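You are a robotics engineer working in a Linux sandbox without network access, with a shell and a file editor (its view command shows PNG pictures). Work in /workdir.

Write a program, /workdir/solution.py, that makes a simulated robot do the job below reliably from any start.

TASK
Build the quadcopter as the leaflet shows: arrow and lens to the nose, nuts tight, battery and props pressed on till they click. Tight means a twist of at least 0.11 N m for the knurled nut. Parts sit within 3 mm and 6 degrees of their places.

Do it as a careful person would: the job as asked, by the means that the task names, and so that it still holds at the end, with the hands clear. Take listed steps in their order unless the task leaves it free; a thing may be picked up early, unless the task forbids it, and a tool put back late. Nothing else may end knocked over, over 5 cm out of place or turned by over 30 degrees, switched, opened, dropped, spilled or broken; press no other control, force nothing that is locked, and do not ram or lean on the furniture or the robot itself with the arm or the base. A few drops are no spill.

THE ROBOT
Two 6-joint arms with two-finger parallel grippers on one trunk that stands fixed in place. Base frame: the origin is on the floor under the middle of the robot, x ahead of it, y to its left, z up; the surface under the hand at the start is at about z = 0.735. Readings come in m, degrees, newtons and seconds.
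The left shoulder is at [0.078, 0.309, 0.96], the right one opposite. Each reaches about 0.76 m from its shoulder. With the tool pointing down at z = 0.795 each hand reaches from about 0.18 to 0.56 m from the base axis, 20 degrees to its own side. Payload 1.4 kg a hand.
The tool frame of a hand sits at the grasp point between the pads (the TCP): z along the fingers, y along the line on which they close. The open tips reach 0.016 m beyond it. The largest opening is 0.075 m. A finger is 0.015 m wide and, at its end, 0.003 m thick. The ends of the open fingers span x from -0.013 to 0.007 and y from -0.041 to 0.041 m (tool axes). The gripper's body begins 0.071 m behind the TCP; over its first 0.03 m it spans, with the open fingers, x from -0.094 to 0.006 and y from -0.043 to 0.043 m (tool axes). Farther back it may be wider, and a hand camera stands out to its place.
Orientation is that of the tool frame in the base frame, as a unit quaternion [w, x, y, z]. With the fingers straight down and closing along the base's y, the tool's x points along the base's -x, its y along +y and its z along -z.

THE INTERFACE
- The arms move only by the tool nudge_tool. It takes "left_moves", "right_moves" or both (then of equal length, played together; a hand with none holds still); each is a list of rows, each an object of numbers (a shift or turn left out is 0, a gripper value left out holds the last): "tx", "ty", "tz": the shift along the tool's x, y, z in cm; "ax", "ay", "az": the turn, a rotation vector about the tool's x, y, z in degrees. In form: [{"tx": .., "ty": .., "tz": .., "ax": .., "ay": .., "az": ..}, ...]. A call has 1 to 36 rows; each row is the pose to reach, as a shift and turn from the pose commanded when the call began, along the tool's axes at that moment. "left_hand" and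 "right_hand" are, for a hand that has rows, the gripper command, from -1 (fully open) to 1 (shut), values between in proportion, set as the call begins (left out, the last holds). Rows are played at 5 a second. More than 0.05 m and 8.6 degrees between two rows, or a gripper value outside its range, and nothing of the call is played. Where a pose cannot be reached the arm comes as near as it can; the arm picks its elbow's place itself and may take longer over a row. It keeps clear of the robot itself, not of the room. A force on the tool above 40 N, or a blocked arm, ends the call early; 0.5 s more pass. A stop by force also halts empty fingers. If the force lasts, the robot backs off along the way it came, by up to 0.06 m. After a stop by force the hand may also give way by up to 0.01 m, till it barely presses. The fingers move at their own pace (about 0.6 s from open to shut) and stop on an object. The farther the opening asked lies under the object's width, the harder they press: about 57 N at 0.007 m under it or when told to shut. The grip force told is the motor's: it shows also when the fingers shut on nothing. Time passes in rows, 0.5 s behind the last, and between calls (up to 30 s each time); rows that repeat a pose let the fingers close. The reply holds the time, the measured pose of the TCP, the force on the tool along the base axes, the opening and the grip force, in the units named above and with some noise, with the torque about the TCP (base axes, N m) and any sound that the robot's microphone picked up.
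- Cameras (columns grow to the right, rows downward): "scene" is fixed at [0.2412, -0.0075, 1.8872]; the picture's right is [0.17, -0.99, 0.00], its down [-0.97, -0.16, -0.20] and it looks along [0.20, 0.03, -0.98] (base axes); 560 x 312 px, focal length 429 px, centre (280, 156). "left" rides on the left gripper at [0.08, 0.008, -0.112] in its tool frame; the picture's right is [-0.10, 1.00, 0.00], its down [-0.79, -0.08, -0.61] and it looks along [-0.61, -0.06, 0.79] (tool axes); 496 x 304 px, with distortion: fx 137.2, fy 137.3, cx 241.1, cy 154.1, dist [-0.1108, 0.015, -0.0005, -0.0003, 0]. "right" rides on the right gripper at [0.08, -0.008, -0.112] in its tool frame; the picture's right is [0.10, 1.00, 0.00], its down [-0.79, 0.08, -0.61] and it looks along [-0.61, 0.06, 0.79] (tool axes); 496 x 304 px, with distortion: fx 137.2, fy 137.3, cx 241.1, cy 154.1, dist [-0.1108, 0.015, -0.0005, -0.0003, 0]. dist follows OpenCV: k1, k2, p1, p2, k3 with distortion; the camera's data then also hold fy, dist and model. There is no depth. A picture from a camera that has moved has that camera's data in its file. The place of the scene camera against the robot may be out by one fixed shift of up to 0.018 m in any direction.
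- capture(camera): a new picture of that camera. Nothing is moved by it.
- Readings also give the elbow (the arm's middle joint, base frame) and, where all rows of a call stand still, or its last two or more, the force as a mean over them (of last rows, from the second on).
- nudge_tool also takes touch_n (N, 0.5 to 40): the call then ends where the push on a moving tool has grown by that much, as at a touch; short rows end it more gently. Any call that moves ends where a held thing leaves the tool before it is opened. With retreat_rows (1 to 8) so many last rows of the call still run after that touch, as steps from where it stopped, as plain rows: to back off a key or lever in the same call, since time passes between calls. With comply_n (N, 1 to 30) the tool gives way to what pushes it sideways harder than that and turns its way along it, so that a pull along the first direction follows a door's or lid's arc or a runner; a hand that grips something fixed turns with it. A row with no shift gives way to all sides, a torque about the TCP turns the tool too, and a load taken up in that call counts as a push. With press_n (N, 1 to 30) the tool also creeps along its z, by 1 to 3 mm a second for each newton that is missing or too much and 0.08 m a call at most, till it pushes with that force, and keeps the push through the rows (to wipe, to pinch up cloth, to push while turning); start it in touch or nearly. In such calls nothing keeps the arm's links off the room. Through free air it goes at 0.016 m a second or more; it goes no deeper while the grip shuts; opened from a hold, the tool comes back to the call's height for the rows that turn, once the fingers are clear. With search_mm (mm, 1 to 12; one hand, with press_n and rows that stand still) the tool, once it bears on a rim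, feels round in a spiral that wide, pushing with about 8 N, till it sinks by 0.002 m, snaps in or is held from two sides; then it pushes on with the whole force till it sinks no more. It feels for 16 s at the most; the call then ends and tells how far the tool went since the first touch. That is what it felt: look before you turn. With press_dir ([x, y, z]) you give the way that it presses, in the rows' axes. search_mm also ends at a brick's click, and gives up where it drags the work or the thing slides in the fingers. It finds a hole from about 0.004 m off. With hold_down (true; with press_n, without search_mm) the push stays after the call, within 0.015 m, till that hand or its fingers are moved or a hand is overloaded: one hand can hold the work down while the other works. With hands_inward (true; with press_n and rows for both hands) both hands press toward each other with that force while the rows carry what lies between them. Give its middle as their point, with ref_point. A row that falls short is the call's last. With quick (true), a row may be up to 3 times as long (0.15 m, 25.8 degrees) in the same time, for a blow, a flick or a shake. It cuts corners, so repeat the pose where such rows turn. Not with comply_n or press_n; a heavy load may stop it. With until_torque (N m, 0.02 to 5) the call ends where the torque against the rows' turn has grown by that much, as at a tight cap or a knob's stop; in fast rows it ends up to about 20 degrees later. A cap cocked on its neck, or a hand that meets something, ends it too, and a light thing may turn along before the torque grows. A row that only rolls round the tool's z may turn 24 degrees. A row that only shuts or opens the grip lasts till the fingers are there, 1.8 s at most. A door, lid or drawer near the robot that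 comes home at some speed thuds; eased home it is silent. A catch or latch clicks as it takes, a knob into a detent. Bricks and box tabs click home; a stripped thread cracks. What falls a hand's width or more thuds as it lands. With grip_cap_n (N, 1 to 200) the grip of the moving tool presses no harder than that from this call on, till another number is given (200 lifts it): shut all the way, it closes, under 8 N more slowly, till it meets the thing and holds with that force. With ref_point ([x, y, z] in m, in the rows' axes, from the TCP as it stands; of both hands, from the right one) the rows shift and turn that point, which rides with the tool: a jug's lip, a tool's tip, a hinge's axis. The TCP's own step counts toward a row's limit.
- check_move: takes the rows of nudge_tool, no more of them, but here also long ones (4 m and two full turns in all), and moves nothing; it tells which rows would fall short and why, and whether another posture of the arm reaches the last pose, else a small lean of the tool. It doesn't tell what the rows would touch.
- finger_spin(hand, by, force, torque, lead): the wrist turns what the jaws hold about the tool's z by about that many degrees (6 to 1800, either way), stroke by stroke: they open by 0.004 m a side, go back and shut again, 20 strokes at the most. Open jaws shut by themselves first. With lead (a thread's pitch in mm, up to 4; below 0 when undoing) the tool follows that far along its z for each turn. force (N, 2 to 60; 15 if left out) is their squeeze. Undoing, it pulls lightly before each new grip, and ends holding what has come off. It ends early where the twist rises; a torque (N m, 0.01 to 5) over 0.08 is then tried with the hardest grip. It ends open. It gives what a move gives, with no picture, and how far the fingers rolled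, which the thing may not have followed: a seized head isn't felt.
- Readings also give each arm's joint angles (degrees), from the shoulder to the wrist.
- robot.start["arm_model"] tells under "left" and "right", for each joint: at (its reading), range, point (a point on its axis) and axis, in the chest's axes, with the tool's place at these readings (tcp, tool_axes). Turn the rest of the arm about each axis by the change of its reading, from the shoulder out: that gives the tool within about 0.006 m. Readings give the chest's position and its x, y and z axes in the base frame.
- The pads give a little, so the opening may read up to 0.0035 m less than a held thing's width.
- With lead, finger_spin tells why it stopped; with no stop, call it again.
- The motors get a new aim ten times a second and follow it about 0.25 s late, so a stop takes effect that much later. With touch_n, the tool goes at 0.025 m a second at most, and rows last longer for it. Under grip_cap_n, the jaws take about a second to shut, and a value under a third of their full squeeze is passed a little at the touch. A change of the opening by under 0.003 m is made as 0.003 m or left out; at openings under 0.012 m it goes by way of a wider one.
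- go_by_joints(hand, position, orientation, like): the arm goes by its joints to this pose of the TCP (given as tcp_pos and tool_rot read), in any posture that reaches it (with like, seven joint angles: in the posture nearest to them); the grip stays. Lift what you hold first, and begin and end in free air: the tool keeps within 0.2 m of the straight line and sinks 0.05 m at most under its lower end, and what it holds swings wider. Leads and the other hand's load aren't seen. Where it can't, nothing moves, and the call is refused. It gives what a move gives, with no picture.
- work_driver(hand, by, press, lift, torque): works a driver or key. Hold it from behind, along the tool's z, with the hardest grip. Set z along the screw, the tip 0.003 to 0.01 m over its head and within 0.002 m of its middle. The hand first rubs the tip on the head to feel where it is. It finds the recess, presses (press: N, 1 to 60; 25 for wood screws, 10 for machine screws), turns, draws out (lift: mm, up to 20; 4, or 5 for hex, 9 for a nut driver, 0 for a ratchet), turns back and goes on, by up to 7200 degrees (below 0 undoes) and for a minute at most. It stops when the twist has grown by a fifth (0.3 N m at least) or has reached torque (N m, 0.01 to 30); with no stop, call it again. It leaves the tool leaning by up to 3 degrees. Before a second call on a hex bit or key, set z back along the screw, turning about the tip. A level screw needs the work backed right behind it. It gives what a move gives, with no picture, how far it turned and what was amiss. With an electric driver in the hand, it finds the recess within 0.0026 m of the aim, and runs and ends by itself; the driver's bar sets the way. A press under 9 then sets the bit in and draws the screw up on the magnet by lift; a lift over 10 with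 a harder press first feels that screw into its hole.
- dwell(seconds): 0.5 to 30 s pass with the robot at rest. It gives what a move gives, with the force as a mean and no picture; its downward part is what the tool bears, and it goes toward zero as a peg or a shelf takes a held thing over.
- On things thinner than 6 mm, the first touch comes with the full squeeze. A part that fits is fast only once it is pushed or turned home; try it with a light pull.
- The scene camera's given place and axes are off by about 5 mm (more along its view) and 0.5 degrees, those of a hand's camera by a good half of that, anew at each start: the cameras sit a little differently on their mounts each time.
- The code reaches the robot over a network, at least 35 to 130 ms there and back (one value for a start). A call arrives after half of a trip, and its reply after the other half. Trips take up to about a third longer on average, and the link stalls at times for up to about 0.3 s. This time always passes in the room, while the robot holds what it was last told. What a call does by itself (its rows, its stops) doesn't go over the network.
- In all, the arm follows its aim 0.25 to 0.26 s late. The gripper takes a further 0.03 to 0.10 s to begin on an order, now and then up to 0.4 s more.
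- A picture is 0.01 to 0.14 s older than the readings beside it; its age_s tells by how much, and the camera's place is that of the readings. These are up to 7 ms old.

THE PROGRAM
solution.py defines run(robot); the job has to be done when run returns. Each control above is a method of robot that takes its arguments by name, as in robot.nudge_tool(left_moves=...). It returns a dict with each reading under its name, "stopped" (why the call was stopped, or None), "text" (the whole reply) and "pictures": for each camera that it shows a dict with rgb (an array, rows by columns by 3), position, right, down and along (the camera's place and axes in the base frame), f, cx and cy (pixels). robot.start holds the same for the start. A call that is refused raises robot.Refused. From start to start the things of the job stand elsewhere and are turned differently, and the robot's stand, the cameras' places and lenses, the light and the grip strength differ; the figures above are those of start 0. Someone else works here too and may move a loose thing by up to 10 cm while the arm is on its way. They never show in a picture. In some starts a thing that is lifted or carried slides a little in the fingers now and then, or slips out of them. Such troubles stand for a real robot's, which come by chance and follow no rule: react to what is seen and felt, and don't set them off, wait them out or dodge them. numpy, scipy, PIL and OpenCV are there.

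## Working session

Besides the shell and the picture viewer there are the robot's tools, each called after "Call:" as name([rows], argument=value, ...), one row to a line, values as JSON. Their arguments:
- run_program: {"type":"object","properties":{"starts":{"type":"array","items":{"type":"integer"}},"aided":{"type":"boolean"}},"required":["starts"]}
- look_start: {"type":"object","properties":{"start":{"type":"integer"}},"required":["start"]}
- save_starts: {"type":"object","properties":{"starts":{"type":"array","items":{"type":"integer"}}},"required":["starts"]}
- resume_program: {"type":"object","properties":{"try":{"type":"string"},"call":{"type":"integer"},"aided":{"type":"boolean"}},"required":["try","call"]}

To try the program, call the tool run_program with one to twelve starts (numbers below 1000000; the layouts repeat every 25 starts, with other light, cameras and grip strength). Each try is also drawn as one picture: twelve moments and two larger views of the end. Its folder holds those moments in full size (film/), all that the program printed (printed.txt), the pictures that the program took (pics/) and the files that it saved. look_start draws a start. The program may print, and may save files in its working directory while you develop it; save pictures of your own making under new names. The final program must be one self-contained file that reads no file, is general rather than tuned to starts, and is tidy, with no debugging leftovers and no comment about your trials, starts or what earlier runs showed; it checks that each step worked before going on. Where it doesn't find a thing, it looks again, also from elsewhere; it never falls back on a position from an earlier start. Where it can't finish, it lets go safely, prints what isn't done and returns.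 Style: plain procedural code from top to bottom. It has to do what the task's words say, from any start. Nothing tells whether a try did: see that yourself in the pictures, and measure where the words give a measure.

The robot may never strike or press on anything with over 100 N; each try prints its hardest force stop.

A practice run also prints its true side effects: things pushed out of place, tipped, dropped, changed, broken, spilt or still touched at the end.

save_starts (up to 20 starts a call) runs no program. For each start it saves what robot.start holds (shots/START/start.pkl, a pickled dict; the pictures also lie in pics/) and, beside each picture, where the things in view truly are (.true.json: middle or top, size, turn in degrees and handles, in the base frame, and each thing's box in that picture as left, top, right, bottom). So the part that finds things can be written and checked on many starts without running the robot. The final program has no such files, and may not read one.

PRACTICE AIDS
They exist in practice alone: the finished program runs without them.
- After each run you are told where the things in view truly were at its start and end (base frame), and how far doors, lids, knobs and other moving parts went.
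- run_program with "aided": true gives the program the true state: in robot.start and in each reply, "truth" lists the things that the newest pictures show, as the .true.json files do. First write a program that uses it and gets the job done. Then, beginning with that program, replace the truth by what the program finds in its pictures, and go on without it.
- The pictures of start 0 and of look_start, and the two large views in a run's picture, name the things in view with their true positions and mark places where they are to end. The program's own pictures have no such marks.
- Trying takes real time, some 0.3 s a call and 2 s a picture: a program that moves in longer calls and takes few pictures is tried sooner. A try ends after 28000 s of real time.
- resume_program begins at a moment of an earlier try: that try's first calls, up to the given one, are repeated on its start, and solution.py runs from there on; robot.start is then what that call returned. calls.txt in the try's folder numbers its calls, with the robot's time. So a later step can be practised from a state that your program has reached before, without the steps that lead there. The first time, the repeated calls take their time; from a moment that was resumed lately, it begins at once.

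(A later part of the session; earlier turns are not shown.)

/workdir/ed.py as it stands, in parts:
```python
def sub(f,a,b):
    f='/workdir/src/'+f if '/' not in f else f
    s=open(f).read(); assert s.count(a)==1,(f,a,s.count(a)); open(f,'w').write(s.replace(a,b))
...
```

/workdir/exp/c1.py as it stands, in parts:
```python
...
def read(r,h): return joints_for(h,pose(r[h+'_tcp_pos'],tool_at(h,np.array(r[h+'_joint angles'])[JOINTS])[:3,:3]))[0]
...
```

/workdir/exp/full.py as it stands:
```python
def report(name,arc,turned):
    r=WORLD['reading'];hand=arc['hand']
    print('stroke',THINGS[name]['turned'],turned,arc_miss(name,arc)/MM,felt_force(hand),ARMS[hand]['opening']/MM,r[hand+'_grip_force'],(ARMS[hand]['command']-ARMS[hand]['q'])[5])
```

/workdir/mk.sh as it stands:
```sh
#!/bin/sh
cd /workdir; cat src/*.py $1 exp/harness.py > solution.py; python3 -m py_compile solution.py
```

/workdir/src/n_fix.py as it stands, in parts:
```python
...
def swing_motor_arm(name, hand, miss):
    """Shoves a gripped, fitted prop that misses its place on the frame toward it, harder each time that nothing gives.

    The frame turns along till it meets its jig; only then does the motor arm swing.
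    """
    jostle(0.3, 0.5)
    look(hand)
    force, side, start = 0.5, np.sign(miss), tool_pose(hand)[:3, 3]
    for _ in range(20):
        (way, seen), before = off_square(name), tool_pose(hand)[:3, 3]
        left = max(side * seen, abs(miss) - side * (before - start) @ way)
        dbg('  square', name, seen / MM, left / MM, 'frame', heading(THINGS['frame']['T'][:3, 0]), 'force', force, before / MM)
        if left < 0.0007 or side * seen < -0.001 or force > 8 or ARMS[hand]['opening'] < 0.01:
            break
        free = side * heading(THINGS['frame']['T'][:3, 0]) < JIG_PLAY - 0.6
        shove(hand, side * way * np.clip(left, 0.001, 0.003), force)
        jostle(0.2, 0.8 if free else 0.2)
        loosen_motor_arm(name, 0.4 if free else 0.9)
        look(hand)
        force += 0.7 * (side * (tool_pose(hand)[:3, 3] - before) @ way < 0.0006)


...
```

```bash
cd /workdir && ./mk.sh exp/full.py && rm -rf src_026 && cp -r src src_026
python3 -c "compile(open('solution.py').read(),'s','exec')" && timeout 500 python3 ideal.py runs/025_start118/ck$(ls runs/025_start118 | grep -o 'ck[0-9]*' | tr -d ck | sort -n | tail -3 | head -1).pkl | tail -30 | cut -c1-150
```

```text
[495]   square orange prop 2 -4.9 4.9 frame -2.1 force 0.50 (-49 171 -10.0)
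[497]   square orange prop 2 -4.9 4.9 frame -2.1 force 0.50 (-46 174 -12.5)
[499]   square orange prop 2 -4.9 4.9 frame -2.1 force 0.50 (-43 178 -15.0)
[505] SQUARE orange prop 2 -4.9 frame -2.1 room 26
[507] down (0.00 -0.00 0.00 -0.00 -0.00 -0.00) (0.00 0.00 0.00) (41 47 82 45 89 -2.7)
[509]   square orange prop 2 -4.9 4.9 frame -2.1 force 0.50 (-96 95 43)
[511]   square orange prop 2 -4.9 4.9 frame -2.1 force 0.50 (-93 101 39)
[513]   square orange prop 2 -4.9 4.9 frame -2.1 force 0.50 (-91 106 35)
[515]   square orange prop 2 -4.9 4.9 frame -2.1 force 0.50 (-88 111 32)
[517]   square orange prop 2 -4.9 4.9 frame -2.1 force 0.50 (-86 116 28)
[519]   square orange prop 2 -4.9 4.9 frame -2.1 force 0.50 (-83 121 25)
[521]   square orange prop 2 -4.9 4.9 frame -2.1 force 0.50 (-81 126 21)
[523]   square orange prop 2 -4.9 4.9 frame -2.1 force 0.50 (-79 131 17.8)
[525]   square orange prop 2 -4.9 4.9 frame -2.1 force 0.50 (-76 135 14.4)
[527]   square orange prop 2 -4.9 4.9 frame -2.1 force 0.50 (-73 140 11.5)
[529]   square orange prop 2 -4.9 4.9 frame -2.1 force 0.50 (-70 144 8.7)
[531]   square orange prop 2 -4.9 4.9 frame -2.1 force 0.50 (-67 148 5.9)
[533]   square orange prop 2 -4.9 4.9 frame -2.1 force 0.50 (-64 152 3.2)
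[535]   square orange prop 2 -4.9 4.9 frame -2.1 force 0.50 (-61 155 0.47)
[537]   square orange prop 2 -4.9 4.9 frame -2.1 force 0.50 (-58 159 -2.2)
[539]   square orange prop 2 -4.9 4.9 frame -2.1 force 0.50 (-55 163 -4.8)
[541]   square orange prop 2 -4.9 4.9 frame -2.1 force 0.50 (-52 167 -7.4)
[543]   square orange prop 2 -4.9 4.9 frame -2.1 force 0.50 (-49 171 -10.0)
[545]   square orange prop 2 -4.9 4.9 frame -2.1 force 0.50 (-46 174 -12.5)
[547]   square orange prop 2 -4.9 4.9 frame -2.1 force 0.50 (-43 178 -15.0)
[553] SQUARE orange prop 2 -4.9 frame -2.1 room 26
[553] MARK end t=3460 real=23
[555] Not done: orange prop 2.
[555] real 23 s cpu 24 s
```

```bash
cd /workdir && python3 - <<'E'
exec(open('/workdir/ed.py').read())
sub('n_fix.py',"""        left = max(side * seen, abs(miss) - side * (before - start) @ way)
""","""        due = abs(miss) - side * (before - start) @ way
        left = max(side * seen, due)
""")
sub('n_fix.py',"if left < 0.0007 or side * seen < -0.001 or force > 8","if left < 0.0007 or side * seen < -0.001 or due < -0.012 or force > 8")
E
./mk.sh exp/full.py && rm -rf src_026 && cp -r src src_026 && timeout 500 python3 ideal.py runs/025_start118/ck$(ls runs/025_start118 | grep -o 'ck[0-9]*' | tr -d ck | sort -n | tail -3 | head -1).pkl | tail -5 | cut -c1-150
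```

```text
[241] SQUARE orange prop 2 -4.9 frame -2.1 room 26
[241] MARK end t=3050 real=20
[243] Not done: orange prop 2.
[243] real 20 s cpu 21 s
```

Call:
run_program(starts=[167,144,170,146,148,154,133,134,139,140,135,127])

```text
start 167: the program ran to its end; ended at 3589 s after 1507 calls; force stops 0; side effects: none; picture: runs/026_start167/film.png
truly, at the start (base frame, m): motor arm middle [0.405, 0.305, 0.762], turned 90.0 degrees; motor arm middle [0.462, 0.36, 0.762], turned 94.0 degrees; motor arm middle [0.567, 0.281, 0.762], turned -170.0 degrees; motor arm middle [0.673, 0.435, 0.762], turned -130.0 degrees; arm clamp plate middle [0.435, 0.18, 0.757], turned -90.0 degrees; motor driver board middle [0.581, 0.093, 0.751], turned 127.0 degrees; autopilot board middle [0.64, 0.17, 0.755], turned -16.0 degrees; nose camera middle [0.611, 0.334, 0.758], turned -107.0 degrees; top deck middle [0.626, -0.213, 0.766], turned -177.0 degrees; clip-in battery middle [0.624, -0.439, 0.761], turned -114.0 degrees; orange push-on prop middle [0.376, -0.462, 0.754], turned -67.0 degrees; green push-on prop middle [0.486, -0.354, 0.754], turned -74.0 degrees; orange push-on prop middle [0.538, -0.375, 0.757], turned -90.0 degrees; green push-on prop middle [0.402, -0.295, 0.754], turned -103.0 degrees; carbon arm middle [0.299, 0.684, 0.952], turned 3.0 degrees; racing drone middle [0.508, 0.781, 0.963], turned -2.0 degrees
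truly, at the end (base frame, m): motor arm middle [0.633, 0.034, 0.765], turned 42.0 degrees; motor arm middle [0.52, 0.039, 0.765], turned 133.0 degrees; motor arm middle [0.628, -0.079, 0.765], turned -48.0 degrees; motor arm middle [0.516, -0.075, 0.765], turned -137.0 degrees; arm clamp plate middle [0.575, -0.02, 0.756], turned -93.0 degrees; nose camera middle [0.511, -0.017, 0.762], turned -92.0 degrees; top deck middle [0.562, -0.019, 0.777], turned -93.0 degrees; knurled nut middle [0.605, 0.008, 0.793], turned 111.0 degrees; knurled nut middle [0.547, 0.01, 0.793], turned 120.0 degrees; clip-in battery middle [0.575, -0.02, 0.801], turned -93.0 degrees; orange push-on prop middle [0.484, 0.079, 0.784], turned 133.0 degrees; green push-on prop middle [0.477, -0.112, 0.784], turned 43.0 degrees; orange push-on prop middle [0.665, -0.119, 0.784], turned 14.0 degrees; green push-on prop middle [0.673, 0.071, 0.784], turned -169.0 degrees

start 144: the program ran to its end; ended at 2669 s after 1087 calls; force stops 0; side effects: none; picture: runs/026_start144/film.png
truly, at the start (base frame, m): motor arm middle [0.488, 0.39, 0.762], turned -22.0 degrees; motor arm middle [0.417, 0.255, 0.762], turned 90.0 degrees; motor arm middle [0.495, 0.27, 0.762], turned 91.0 degrees; motor arm middle [0.541, 0.255, 0.762], turned 90.0 degrees; arm clamp plate middle [0.385, 0.13, 0.757], turned -90.0 degrees; motor driver board middle [0.424, -0.166, 0.751], turned -104.0 degrees; autopilot board middle [0.565, 0.13, 0.757], turned -90.0 degrees; nose camera middle [0.56, 0.027, 0.758], turned 59.0 degrees; top deck middle [0.592, -0.28, 0.766], turned -90.0 degrees; knurled nut middle [0.3, -0.175, 0.743], turned -89.0 degrees; knurled nut middle [0.341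, -0.136, 0.753], turned -45.0 degrees; clip-in battery middle [0.568, -0.352, 0.761], turned -90.0 degrees; orange push-on prop middle [0.315, -0.506, 0.754], turned -89.0 degrees; green push-on prop middle [0.506, -0.248, 0.754], turned 90.0 degrees; orange push-on prop middle [0.408, -0.224, 0.754], turned -1.0 degrees; green push-on prop middle [0.447, -0.437, 0.754], turned -95.0 degrees
truly, at the end (base frame, m): motor arm middle [0.464, -0.123, 0.765], turned -137.0 degrees; motor arm middle [0.577, -0.127, 0.765], turned -47.0 degrees; motor arm middle [0.467, -0.01, 0.765], turned 133.0 degrees; motor arm middle [0.581, -0.015, 0.765], turned 42.0 degrees; arm clamp plate middle [0.522, -0.069, 0.756], turned 177.0 degrees; motor driver board middle [0.522, -0.069, 0.762], turned 177.0 degrees; nose camera middle [0.458, -0.066, 0.762], turned -92.0 degrees; top deck middle [0.51, -0.068, 0.777], turned -92.0 degrees; knurled nut middle [0.494, -0.039, 0.793], turned 108.0 degrees; knurled nut middle [0.552, -0.041, 0.793], turned -116.0 degrees; clip-in battery middle [0.523, -0.069, 0.801], turned -92.0 degrees; orange push-on prop middle [0.43, 0.029, 0.784], turned 134.0 degrees; green push-on prop middle [0.621, 0.022, 0.784], turned 148.0 degrees; orange push-on prop middle [0.613, -0.166, 0.784], turned 14.0 degrees; green push-on prop middle [0.424, -0.16, 0.784], turned 44.0 degrees; carbon arm middle [0.249, 0.634, 0.952], turned 3.0 degrees

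start 170: the program ran to its end; ended at 1091 s after 469 calls; force stops 0; side effects: none; picture: runs/026_start170/film.png
truly, at the start (base frame, m): motor arm middle [0.455, 0.305, 0.762], turned 90.0 degrees; motor arm middle [0.517, 0.305, 0.762], turned 90.0 degrees; motor arm middle [0.579, 0.305, 0.762], turned 90.0 degrees; motor arm middle [0.641, 0.305, 0.762], turned 90.0 degrees; arm clamp plate middle [0.485, 0.18, 0.757], turned -90.0 degrees; motor driver board middle [0.434, 0.019, 0.751], turned 95.0 degrees; autopilot board middle [0.642, 0.122, 0.751], turned 99.0 degrees; nose camera middle [0.692, 0.283, 0.758], turned 119.0 degrees; top deck middle [0.644, -0.441, 0.766], turned -118.0 degrees; knurled nut middle [0.415, -0.328, 0.753], turned 137.0 degrees; clip-in battery middle [0.654, -0.112, 0.761], turned -27.0 degrees; orange push-on prop middle [0.45, -0.375, 0.757], turned -90.0 degrees; green push-on prop middle [0.511, -0.168, 0.754], turned 16.0 degrees; orange push-on prop middle [0.539, -0.226, 0.754], turned -179.0 degrees; green push-on prop middle [0.496, -0.375, 0.757], turned -90.0 degrees; grey project board middle [0.605, -0.02, 0.745], turned -90.0 degrees
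truly, at the end (base frame, m): motor arm middle [0.569, 0.037, 0.765], turned 135.0 degrees; motor arm middle [0.682, 0.037, 0.765], turned 45.0 degrees; motor arm middle [0.681, -0.076, 0.765], turned -45.0 degrees; motor arm middle [0.567, -0.076, 0.765], turned -135.0 degrees; arm clamp plate middle [0.625, -0.02, 0.756], turned -90.0 degrees; motor driver board middle [0.434, 0.019, 0.751], turned 95.0 degrees; autopilot board middle [0.642, 0.122, 0.751], turned 99.0 degrees; nose camera middle [0.692, 0.283, 0.758], turned 119.0 degrees; top deck middle [0.643, -0.441, 0.766], turned -118.0 degrees; knurled nut middle [0.415, -0.328, 0.753], turned 137.0 degrees; knurled nut middle [0.427, -0.068, 0.753], turned -153.0 degrees; clip-in battery middle [0.612, -0.258, 0.761], turned -92.0 degrees; orange push-on prop middle [0.45, -0.375, 0.757], turned -90.0 degrees; green push-on prop middle [0.511, -0.168, 0.754], turned 16.0 degrees; orange push-on prop middle [0.537, -0.225, 0.754], turned 175.0 degrees; green push-on prop middle [0.496, -0.375, 0.757], turned -90.0 degrees

start 146: the program ran to its end; ended at 3282 s after 1369 calls; force stops 0; side effects: none; picture: runs/026_start146/film.png
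truly, at the start (base frame, m): motor arm middle [0.43, 0.278, 0.762], turned 78.0 degrees; motor arm middle [0.517, 0.255, 0.762], turned 90.0 degrees; motor arm middle [0.579, 0.255, 0.762], turned 90.0 degrees; motor arm middle [0.752, 0.325, 0.762], turned -28.0 degrees; arm clamp plate middle [0.485, 0.13, 0.757], turned -90.0 degrees; motor driver board middle [0.43, -0.019, 0.751], turned 167.0 degrees; autopilot board middle [0.688, 0.155, 0.754], turned -2.0 degrees; nose camera middle [0.693, 0.239, 0.758], turned -69.0 degrees; top deck middle [0.65, -0.179, 0.766], turned -101.0 degrees; knurled nut middle [0.527, -0.255, 0.753], turned -98.0 degrees; knurled nut middle [0.458, -0.095, 0.753], turned 77.0 degrees; knurled nut middle [0.55, 0.048, 0.753], turned 19.0 degrees; knurled nut middle [0.501, -0.187, 0.753], turned -24.0 degrees; clip-in battery middle [0.689, -0.378, 0.761], turned 137.0 degrees; orange push-on prop middle [0.45, -0.425, 0.757], turned -90.0 degrees; green push-on prop middle [0.542, -0.425, 0.757], turned -90.0 degrees
truly, at the end (base frame, m): motor arm middle [0.571, -0.011, 0.765], turned 132.0 degrees; motor arm middle [0.684, -0.016, 0.765], turned 42.0 degrees; motor arm middle [0.678, -0.129, 0.765], turned -48.0 degrees; motor arm middle [0.566, -0.124, 0.765], turned -137.0 degrees; arm clamp plate middle [0.625, -0.07, 0.756], turned -93.0 degrees; motor driver board middle [0.625, -0.07, 0.762], turned 87.0 degrees; autopilot board middle [0.625, -0.07, 0.77], turned -93.0 degrees; nose camera middle [0.561, -0.067, 0.762], turned -93.0 degrees; top deck middle [0.612, -0.069, 0.777], turned -93.0 degrees; knurled nut middle [0.597, -0.04, 0.793], turned -126.0 degrees; knurled nut middle [0.655, -0.042, 0.793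], turned 85.0 degrees; knurled nut middle [0.595, -0.098, 0.793], turned -7.0 degrees; knurled nut middle [0.653, -0.1, 0.793], turned -65.0 degrees; clip-in battery middle [0.625, -0.07, 0.801], turned 87.0 degrees; orange push-on prop middle [0.534, 0.028, 0.784], turned 28.0 degrees; green push-on prop middle [0.527, -0.161, 0.784], turned 44.0 degrees

start 148: the program ran to its end; ended at 2752 s after 1121 calls; force stops 0; side effects: none; picture: runs/026_start148/film.png
truly, at the start (base frame, m): motor arm middle [0.372, 0.317, 0.762], turned -96.0 degrees; motor arm middle [0.467, 0.255, 0.762], turned 90.0 degrees; motor arm middle [0.529, 0.255, 0.762], turned 90.0 degrees; motor arm middle [0.642, 0.297, 0.762], turned 97.0 degrees; arm clamp plate middle [0.435, 0.13, 0.757], turned -90.0 degrees; motor driver board middle [0.561, 0.1, 0.754], turned 81.0 degrees; autopilot board middle [0.635, 0.011, 0.751], turned 124.0 degrees; nose camera middle [0.726, 0.303, 0.758], turned 141.0 degrees; top deck middle [0.613, -0.253, 0.766], turned 177.0 degrees; knurled nut middle [0.535, -0.512, 0.753], turned 104.0 degrees; knurled nut middle [0.431, -0.5, 0.753], turned 161.0 degrees; knurled nut middle [0.478, -0.529, 0.741], turned -133.0 degrees; clip-in battery middle [0.64, -0.405, 0.761], turned -100.0 degrees; orange push-on prop middle [0.491, -0.206, 0.754], turned 1.0 degrees; green push-on prop middle [0.575, -0.505, 0.754], turned -80.0 degrees; orange push-on prop middle [0.538, -0.425, 0.757], turned -90.0 degrees
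truly, at the end (base frame, m): motor arm middle [0.522, -0.129, 0.765], turned -132.0 degrees; motor arm middle [0.629, -0.011, 0.765], turned 47.0 degrees; motor arm middle [0.634, -0.124, 0.765], turned -43.0 degrees; motor arm middle [0.516, -0.016, 0.765], turned 137.0 degrees; arm clamp plate middle [0.575, -0.07, 0.756], turned -178.0 degrees; motor driver board middle [0.574, -0.07, 0.762], turned 3.0 degrees; autopilot board middle [0.575, -0.07, 0.77], turned -87.0 degrees; nose camera middle [0.511, -0.072, 0.762], turned -87.0 degrees; top deck middle [0.563, -0.071, 0.777], turned -87.0 degrees; knurled nut middle [0.602, -0.04, 0.793], turned 143.0 degrees; knurled nut middle [0.544, -0.042, 0.793], turned -10.0 degrees; clip-in battery middle [0.576, -0.07, 0.801], turned -87.0 degrees; orange push-on prop middle [0.673, -0.161, 0.784], turned 18.0 degrees; green push-on prop middle [0.486, -0.169, 0.784], turned 48.0 degrees; orange push-on prop middle [0.476, 0.021, 0.784], turned 32.0 degrees; green push-on prop middle [0.666, 0.028, 0.784], turned 166.0 degrees

start 154: the program ran to its end; ended at 3291 s after 1393 calls; force stops 0; side effects: none; picture: runs/026_start154/film.png
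truly, at the start (base frame, m): motor arm middle [0.39, 0.448, 0.762], turned 94.0 degrees; motor arm middle [0.467, 0.355, 0.762], turned 90.0 degrees; motor arm middle [0.529, 0.355, 0.762], turned 90.0 degrees; motor arm middle [0.591, 0.355, 0.762], turned 90.0 degrees; arm clamp plate middle [0.435, 0.23, 0.757], turned -90.0 degrees; motor driver board middle [0.554, 0.198, 0.754], turned -96.0 degrees; autopilot board middle [0.636, 0.205, 0.754], turned -128.0 degrees; nose camera middle [0.703, 0.419, 0.758], turned -174.0 degrees; top deck middle [0.613, -0.128, 0.766], turned -3.0 degrees; knurled nut middle [0.379, -0.153, 0.753], turned 96.0 degrees; clip-in battery middle [0.632, -0.345, 0.761], turned 125.0 degrees; orange push-on prop middle [0.442, -0.429, 0.745], turned -10.0 degrees; green push-on prop middle [0.374, -0.293, 0.754], turned -60.0 degrees; orange push-on prop middle [0.421, -0.085, 0.754], turned -35.0 degrees; green push-on prop middle [0.446, -0.325, 0.757], turned -90.0 degrees; carbon arm middle [0.299, 0.734, 0.952], turned 3.0 degrees
truly, at the end (base frame, m): motor arm middle [0.515, -0.025, 0.765], turned -137.0 degrees; motor arm middle [0.629, -0.028, 0.765], turned -46.0 degrees; motor arm middle [0.633, 0.084, 0.765], turned 43.0 degrees; motor arm middle [0.521, 0.089, 0.765], turned 132.0 degrees; arm clamp plate middle [0.574, 0.03, 0.756], turned 178.0 degrees; nose camera middle [0.51, 0.033, 0.762], turned -92.0 degrees; top deck middle [0.561, 0.031, 0.777], turned -92.0 degrees; knurled nut middle [0.547, 0.06, 0.793], turned 46.0 degrees; clip-in battery middle [0.574, 0.031, 0.801], turned 86.0 degrees; orange push-on prop middle [0.484, 0.129, 0.784], turned 132.0 degrees; green push-on prop middle [0.476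, -0.061, 0.784], turned -137.0 degrees; orange push-on prop middle [0.666, -0.067, 0.784], turned -167.0 degrees; green push-on prop middle [0.673, 0.12, 0.784], turned 162.0 degrees; carbon arm middle [0.299, 0.734, 0.952], turned 3.0 degrees

start 133: the program ran to its end; ended at 3083 s after 1299 calls; force stops 0; side effects: none; picture: runs/026_start133/film.png
truly, at the start (base frame, m): motor arm middle [0.487, 0.41, 0.746], turned 4.0 degrees; motor arm middle [0.601, 0.254, 0.762], turned 117.0 degrees; motor arm middle [0.414, 0.287, 0.762], turned -176.0 degrees; motor arm middle [0.712, 0.344, 0.762], turned -90.0 degrees; arm clamp plate middle [0.435, 0.13, 0.757], turned -90.0 degrees; motor driver board middle [0.393, -0.021, 0.751], turned 27.0 degrees; autopilot board middle [0.636, 0.06, 0.751], turned -57.0 degrees; nose camera middle [0.595, 0.362, 0.758], turned 14.0 degrees; top deck middle [0.642, -0.28, 0.766], turned -90.0 degrees; knurled nut middle [0.394, -0.209, 0.753], turned 83.0 degrees; knurled nut middle [0.346, -0.227, 0.743], turned 88.0 degrees; knurled nut middle [0.413, -0.33, 0.753], turned 66.0 degrees; clip-in battery middle [0.637, -0.478, 0.761], turned -144.0 degrees; orange push-on prop middle [0.562, -0.186, 0.754], turned -156.0 degrees; green push-on prop middle [0.52, -0.518, 0.754], turned 1.0 degrees; orange push-on prop middle [0.54, -0.332, 0.754], turned 117.0 degrees
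truly, at the end (base frame, m): motor arm middle [0.516, -0.125, 0.765], turned -137.0 degrees; motor arm middle [0.633, -0.016, 0.765], turned 42.0 degrees; motor arm middle [0.628, -0.129, 0.765], turned -48.0 degrees; motor arm middle [0.521, -0.01, 0.765], turned 131.0 degrees; arm clamp plate middle [0.575, -0.07, 0.756], turned -93.0 degrees; motor driver board middle [0.574, -0.07, 0.762], turned -3.0 degrees; nose camera middle [0.511, -0.067, 0.762], turned -93.0 degrees; top deck middle [0.562, -0.069, 0.777], turned -93.0 degrees; knurled nut middle [0.602, -0.1, 0.793], turned -95.0 degrees; knurled nut middle [0.605, -0.042, 0.793], turned -177.0 degrees; knurled nut middle [0.547, -0.04, 0.793], turned -11.0 degrees; clip-in battery middle [0.575, -0.069, 0.801], turned -92.0 degrees; orange push-on prop middle [0.665, -0.169, 0.784], turned 13.0 degrees; green push-on prop middle [0.477, -0.162, 0.784], turned 43.0 degrees; orange push-on prop middle [0.486, 0.03, 0.784], turned 132.0 degrees; green push-on prop middle [0.673, 0.02, 0.784], turned 162.0 degrees

start 134: the program ran to its end; ended at 3431 s after 1364 calls; force stops 0; side effects: none; picture: runs/026_start134/film.png
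truly, at the start (base frame, m): motor arm middle [0.409, 0.364, 0.762], turned 97.0 degrees; motor arm middle [0.512, 0.391, 0.762], turned 62.0 degrees; motor arm middle [0.555, 0.073, 0.762], turned -27.0 degrees; motor arm middle [0.636, 0.427, 0.762], turned -111.0 degrees; arm clamp plate middle [0.435, 0.18, 0.757], turned -90.0 degrees; motor driver board middle [0.57, -0.117, 0.751], turned -104.0 degrees; autopilot board middle [0.615, 0.18, 0.757], turned -90.0 degrees; nose camera middle [0.64, 0.253, 0.758], turned 21.0 degrees; top deck middle [0.619, -0.247, 0.766], turned 169.0 degrees; clip-in battery middle [0.597, -0.398, 0.761], turned 165.0 degrees; orange push-on prop middle [0.4, -0.375, 0.757], turned -90.0 degrees; green push-on prop middle [0.486, -0.253, 0.754], turned 153.0 degrees; orange push-on prop middle [0.487, -0.41, 0.754], turned 92.0 degrees; green push-on prop middle [0.351, -0.399, 0.745], turned -89.0 degrees; carbon arm middle [0.299, 0.684, 0.952], turned 3.0 degrees; drone prop middle [0.163, 0.718, 0.953], turned 8.0 degrees
truly, at the end (base frame, m): motor arm middle [0.629, 0.039, 0.765], turned 47.0 degrees; motor arm middle [0.52, -0.079, 0.765], turned -132.0 degrees; motor arm middle [0.633, -0.074, 0.765], turned -43.0 degrees; motor arm middle [0.515, 0.034, 0.765], turned 138.0 degrees; arm clamp plate middle [0.574, -0.02, 0.756], turned -88.0 degrees; nose camera middle [0.511, -0.022, 0.762], turned -87.0 degrees; top deck middle [0.562, -0.02, 0.777], turned -88.0 degrees; knurled nut middle [0.544, 0.008, 0.793], turned 145.0 degrees; knurled nut middle [0.602, 0.01, 0.793], turned -161.0 degrees; clip-in battery middle [0.575, -0.019, 0.801], turned 92.0 degrees; orange push-on prop middle [0.672, -0.111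, 0.784], turned 17.0 degrees; green push-on prop middle [0.665, 0.079, 0.784], turned 166.0 degrees; orange push-on prop middle [0.475, 0.07, 0.784], turned 140.0 degrees; green push-on prop middle [0.484, -0.119, 0.784], turned 48.0 degrees; drone prop middle [0.163, 0.718, 0.953], turned 8.0 degrees

start 139: the program ran to its end; ended at 2885 s after 1090 calls; force stops 0; side effects: none; picture: runs/026_start139/film.png
truly, at the start (base frame, m): motor arm middle [0.365, 0.33, 0.762], turned 82.0 degrees; motor arm middle [0.467, 0.305, 0.762], turned 90.0 degrees; motor arm middle [0.595, 0.279, 0.762], turned -164.0 degrees; motor arm middle [0.648, 0.398, 0.762], turned -161.0 degrees; arm clamp plate middle [0.435, 0.18, 0.757], turned -90.0 degrees; motor driver board middle [0.428, -0.023, 0.751], turned -178.0 degrees; autopilot board middle [0.59, 0.205, 0.753], turned -132.0 degrees; nose camera middle [0.601, 0.091, 0.758], turned 168.0 degrees; top deck middle [0.593, -0.23, 0.766], turned -2.0 degrees; knurled nut middle [0.38, -0.465, 0.753], turned 126.0 degrees; clip-in battery middle [0.648, -0.451, 0.761], turned 94.0 degrees; orange push-on prop middle [0.505, -0.467, 0.754], turned 172.0 degrees; green push-on prop middle [0.532, -0.147, 0.754], turned -92.0 degrees; orange push-on prop middle [0.538, -0.375, 0.757], turned -90.0 degrees; green push-on prop middle [0.423, -0.382, 0.754], turned 39.0 degrees; carbon arm middle [0.299, 0.684, 0.952], turned 3.0 degrees
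truly, at the end (base frame, m): motor arm middle [0.518, 0.036, 0.765], turned 136.0 degrees; motor arm middle [0.632, -0.077, 0.765], turned -46.0 degrees; motor arm middle [0.633, 0.036, 0.765], turned 44.0 degrees; motor arm middle [0.52, -0.077, 0.765], turned -134.0 degrees; arm clamp plate middle [0.576, -0.02, 0.756], turned -90.0 degrees; motor driver board middle [0.575, -0.02, 0.762], turned -180.0 degrees; autopilot board middle [0.575, -0.02, 0.77], turned -90.0 degrees; nose camera middle [0.511, -0.02, 0.762], turned -90.0 degrees; top deck middle [0.563, -0.02, 0.777], turned -90.0 degrees; knurled nut middle [0.546, 0.009, 0.793], turned 101.0 degrees; knurled nut middle [0.604, 0.009, 0.793], turned 10.0 degrees; clip-in battery middle [0.576, -0.02, 0.801], turned 89.0 degrees; orange push-on prop middle [0.479, 0.073, 0.784], turned -178.0 degrees; green push-on prop middle [0.671, 0.074, 0.784], turned -167.0 degrees; orange push-on prop middle [0.67, -0.115, 0.784], turned 0.0 degrees; green push-on prop middle [0.482, -0.116, 0.784], turned 46.0 degrees

start 140: the program ran to its end; ended at 2738 s after 1140 calls; force stops 0; side effects: none; picture: runs/026_start140/film.png
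truly, at the start (base frame, m): motor arm middle [0.309, 0.389, 0.762], turned -85.0 degrees; motor arm middle [0.427, 0.32, 0.762], turned -85.0 degrees; motor arm middle [0.413, 0.474, 0.746], turned -175.0 degrees; motor arm middle [0.664, 0.381, 0.762], turned 172.0 degrees; arm clamp plate middle [0.385, 0.18, 0.757], turned -90.0 degrees; motor driver board middle [0.373, 0.05, 0.751], turned -66.0 degrees; autopilot board middle [0.545, 0.151, 0.754], turned 7.0 degrees; nose camera middle [0.59, 0.07, 0.758], turned -62.0 degrees; top deck middle [0.546, -0.234, 0.766], turned -170.0 degrees; knurled nut middle [0.344, -0.044, 0.753], turned -129.0 degrees; knurled nut middle [0.475, -0.202, 0.753], turned 47.0 degrees; clip-in battery middle [0.565, -0.455, 0.761], turned 133.0 degrees; orange push-on prop middle [0.325, -0.363, 0.754], turned 95.0 degrees; green push-on prop middle [0.411, -0.349, 0.754], turned -80.0 degrees; orange push-on prop middle [0.488, -0.375, 0.757], turned -90.0 degrees; green push-on prop middle [0.382, -0.461, 0.754], turned 1.0 degrees
truly, at the end (base frame, m): motor arm middle [0.584, 0.034, 0.765], turned 43.0 degrees; motor arm middle [0.578, -0.079, 0.765], turned -48.0 degrees; motor arm middle [0.466, -0.074, 0.765], turned -137.0 degrees; motor arm middle [0.471, 0.04, 0.765], turned 132.0 degrees; arm clamp plate middle [0.525, -0.02, 0.756], turned -93.0 degrees; motor driver board middle [0.524, -0.02, 0.762], turned 177.0 degrees; autopilot board middle [0.524, -0.02, 0.77], turned -93.0 degrees; nose camera middle [0.461, -0.017, 0.762], turned -93.0 degrees; top deck middle [0.512, -0.02, 0.777], turned -93.0 degrees; knurled nut middle [0.497, 0.01, 0.793], turned -76.0 degrees; knurled nut middle [0.555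, 0.008, 0.793], turned -55.0 degrees; clip-in battery middle [0.525, -0.02, 0.801], turned 88.0 degrees; orange push-on prop middle [0.435, 0.08, 0.784], turned 132.0 degrees; green push-on prop middle [0.623, 0.07, 0.784], turned 163.0 degrees; orange push-on prop middle [0.614, -0.119, 0.784], turned 13.0 degrees; green push-on prop middle [0.427, -0.111, 0.784], turned 43.0 degrees

start 135: the program ran to its end; ended at 2939 s after 1341 calls; force stops 0; side effects: none; picture: runs/026_start135/film.png
truly, at the start (base frame, m): motor arm middle [0.354, -0.05, 0.762], turned -91.0 degrees; motor arm middle [0.367, 0.205, 0.762], turned 90.0 degrees; motor arm middle [0.44, 0.205, 0.762], turned -99.0 degrees; motor arm middle [0.491, 0.205, 0.762], turned 90.0 degrees; arm clamp plate middle [0.335, 0.08, 0.757], turned -90.0 degrees; motor driver board middle [0.31, 0.261, 0.751], turned 103.0 degrees; autopilot board middle [0.544, 0.038, 0.751], turned -57.0 degrees; nose camera middle [0.536, 0.27, 0.758], turned -129.0 degrees; top deck middle [0.499, -0.245, 0.766], turned 121.0 degrees; knurled nut middle [0.309, -0.061, 0.753], turned 10.0 degrees; knurled nut middle [0.359, -0.229, 0.753], turned -34.0 degrees; knurled nut middle [0.264, -0.229, 0.753], turned 23.0 degrees; clip-in battery middle [0.528, -0.425, 0.761], turned 99.0 degrees; orange push-on prop middle [0.26, -0.544, 0.754], turned -106.0 degrees; green push-on prop middle [0.491, -0.564, 0.754], turned 71.0 degrees; orange push-on prop middle [0.376, -0.51, 0.754], turned 79.0 degrees
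truly, at the end (base frame, m): motor arm middle [0.529, -0.179, 0.765], turned -47.0 degrees; motor arm middle [0.534, -0.066, 0.765], turned 43.0 degrees; motor arm middle [0.416, -0.174, 0.765], turned -137.0 degrees; motor arm middle [0.42, -0.061, 0.765], turned 133.0 degrees; arm clamp plate middle [0.475, -0.12, 0.756], turned 177.0 degrees; motor driver board middle [0.475, -0.12, 0.762], turned -3.0 degrees; autopilot board middle [0.475, -0.12, 0.77], turned -93.0 degrees; nose camera middle [0.411, -0.117, 0.762], turned -92.0 degrees; top deck middle [0.462, -0.12, 0.777], turned -93.0 degrees; knurled nut middle [0.505, -0.092, 0.793], turned -74.0 degrees; knurled nut middle [0.445, -0.148, 0.793], turned -3.0 degrees; knurled nut middle [0.503, -0.15, 0.793], turned 118.0 degrees; knurled nut middle [0.447, -0.09, 0.793], turned 115.0 degrees; clip-in battery middle [0.475, -0.12, 0.801], turned 88.0 degrees; orange push-on prop middle [0.384, -0.022, 0.784], turned -47.0 degrees; green push-on prop middle [0.377, -0.211, 0.784], turned -136.0 degrees

start 127: the program ran to its end; ended at 2653 s after 1218 calls; force stops 0; side effects: none; picture: runs/026_start127/film.png
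truly, at the start (base frame, m): motor arm middle [0.307, -0.021, 0.762], turned 159.0 degrees; motor arm middle [0.328, 0.414, 0.758], turned -98.0 degrees; motor arm middle [0.451, 0.058, 0.762], turned 174.0 degrees; motor arm middle [0.546, 0.298, 0.762], turned 2.0 degrees; arm clamp plate middle [0.335, 0.13, 0.757], turned -90.0 degrees; motor driver board middle [0.47, 0.132, 0.756], turned 79.0 degrees; autopilot board middle [0.511, 0.234, 0.751], turned 92.0 degrees; nose camera middle [0.632, -0.071, 0.758], turned -80.0 degrees; top deck middle [0.542, -0.28, 0.766], turned -90.0 degrees; knurled nut middle [0.335, -0.163, 0.753], turned -45.0 degrees; clip-in battery middle [0.503, -0.356, 0.761], turned 108.0 degrees; orange push-on prop middle [0.305, -0.303, 0.755], turned -156.0 degrees; green push-on prop middle [0.392, -0.425, 0.757], turned -90.0 degrees; orange push-on prop middle [0.438, -0.425, 0.757], turned -90.0 degrees; green push-on prop middle [0.346, -0.425, 0.757], turned -90.0 degrees; carbon arm middle [0.199, 0.634, 0.952], turned 3.0 degrees
truly, at the end (base frame, m): motor arm middle [0.534, -0.016, 0.765], turned 43.0 degrees; motor arm middle [0.421, -0.01, 0.765], turned 133.0 degrees; motor arm middle [0.529, -0.129, 0.765], turned -47.0 degrees; motor arm middle [0.416, -0.124, 0.765], turned -137.0 degrees; arm clamp plate middle [0.475, -0.07, 0.756], turned 177.0 degrees; nose camera middle [0.412, -0.067, 0.762], turned -93.0 degrees; top deck middle [0.463, -0.07, 0.777], turned -93.0 degrees; knurled nut middle [0.445, -0.098, 0.793], turned -104.0 degrees; knurled nut middle [0.505, -0.042, 0.793], turned 42.0 degrees; knurled nut middle [0.447, -0.04, 0.793], turned 166.0 degrees; clip-in battery middle [0.476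, -0.07, 0.801], turned 88.0 degrees; orange push-on prop middle [0.566, -0.168, 0.784], turned 178.0 degrees; green push-on prop middle [0.573, 0.021, 0.784], turned 43.0 degrees; orange push-on prop middle [0.385, 0.029, 0.784], turned 132.0 degrees; green push-on prop middle [0.377, -0.161, 0.784], turned 44.0 degrees; quadcopter bottom plate middle [0.479, -0.07, 0.773], turned -93.0 degrees
```

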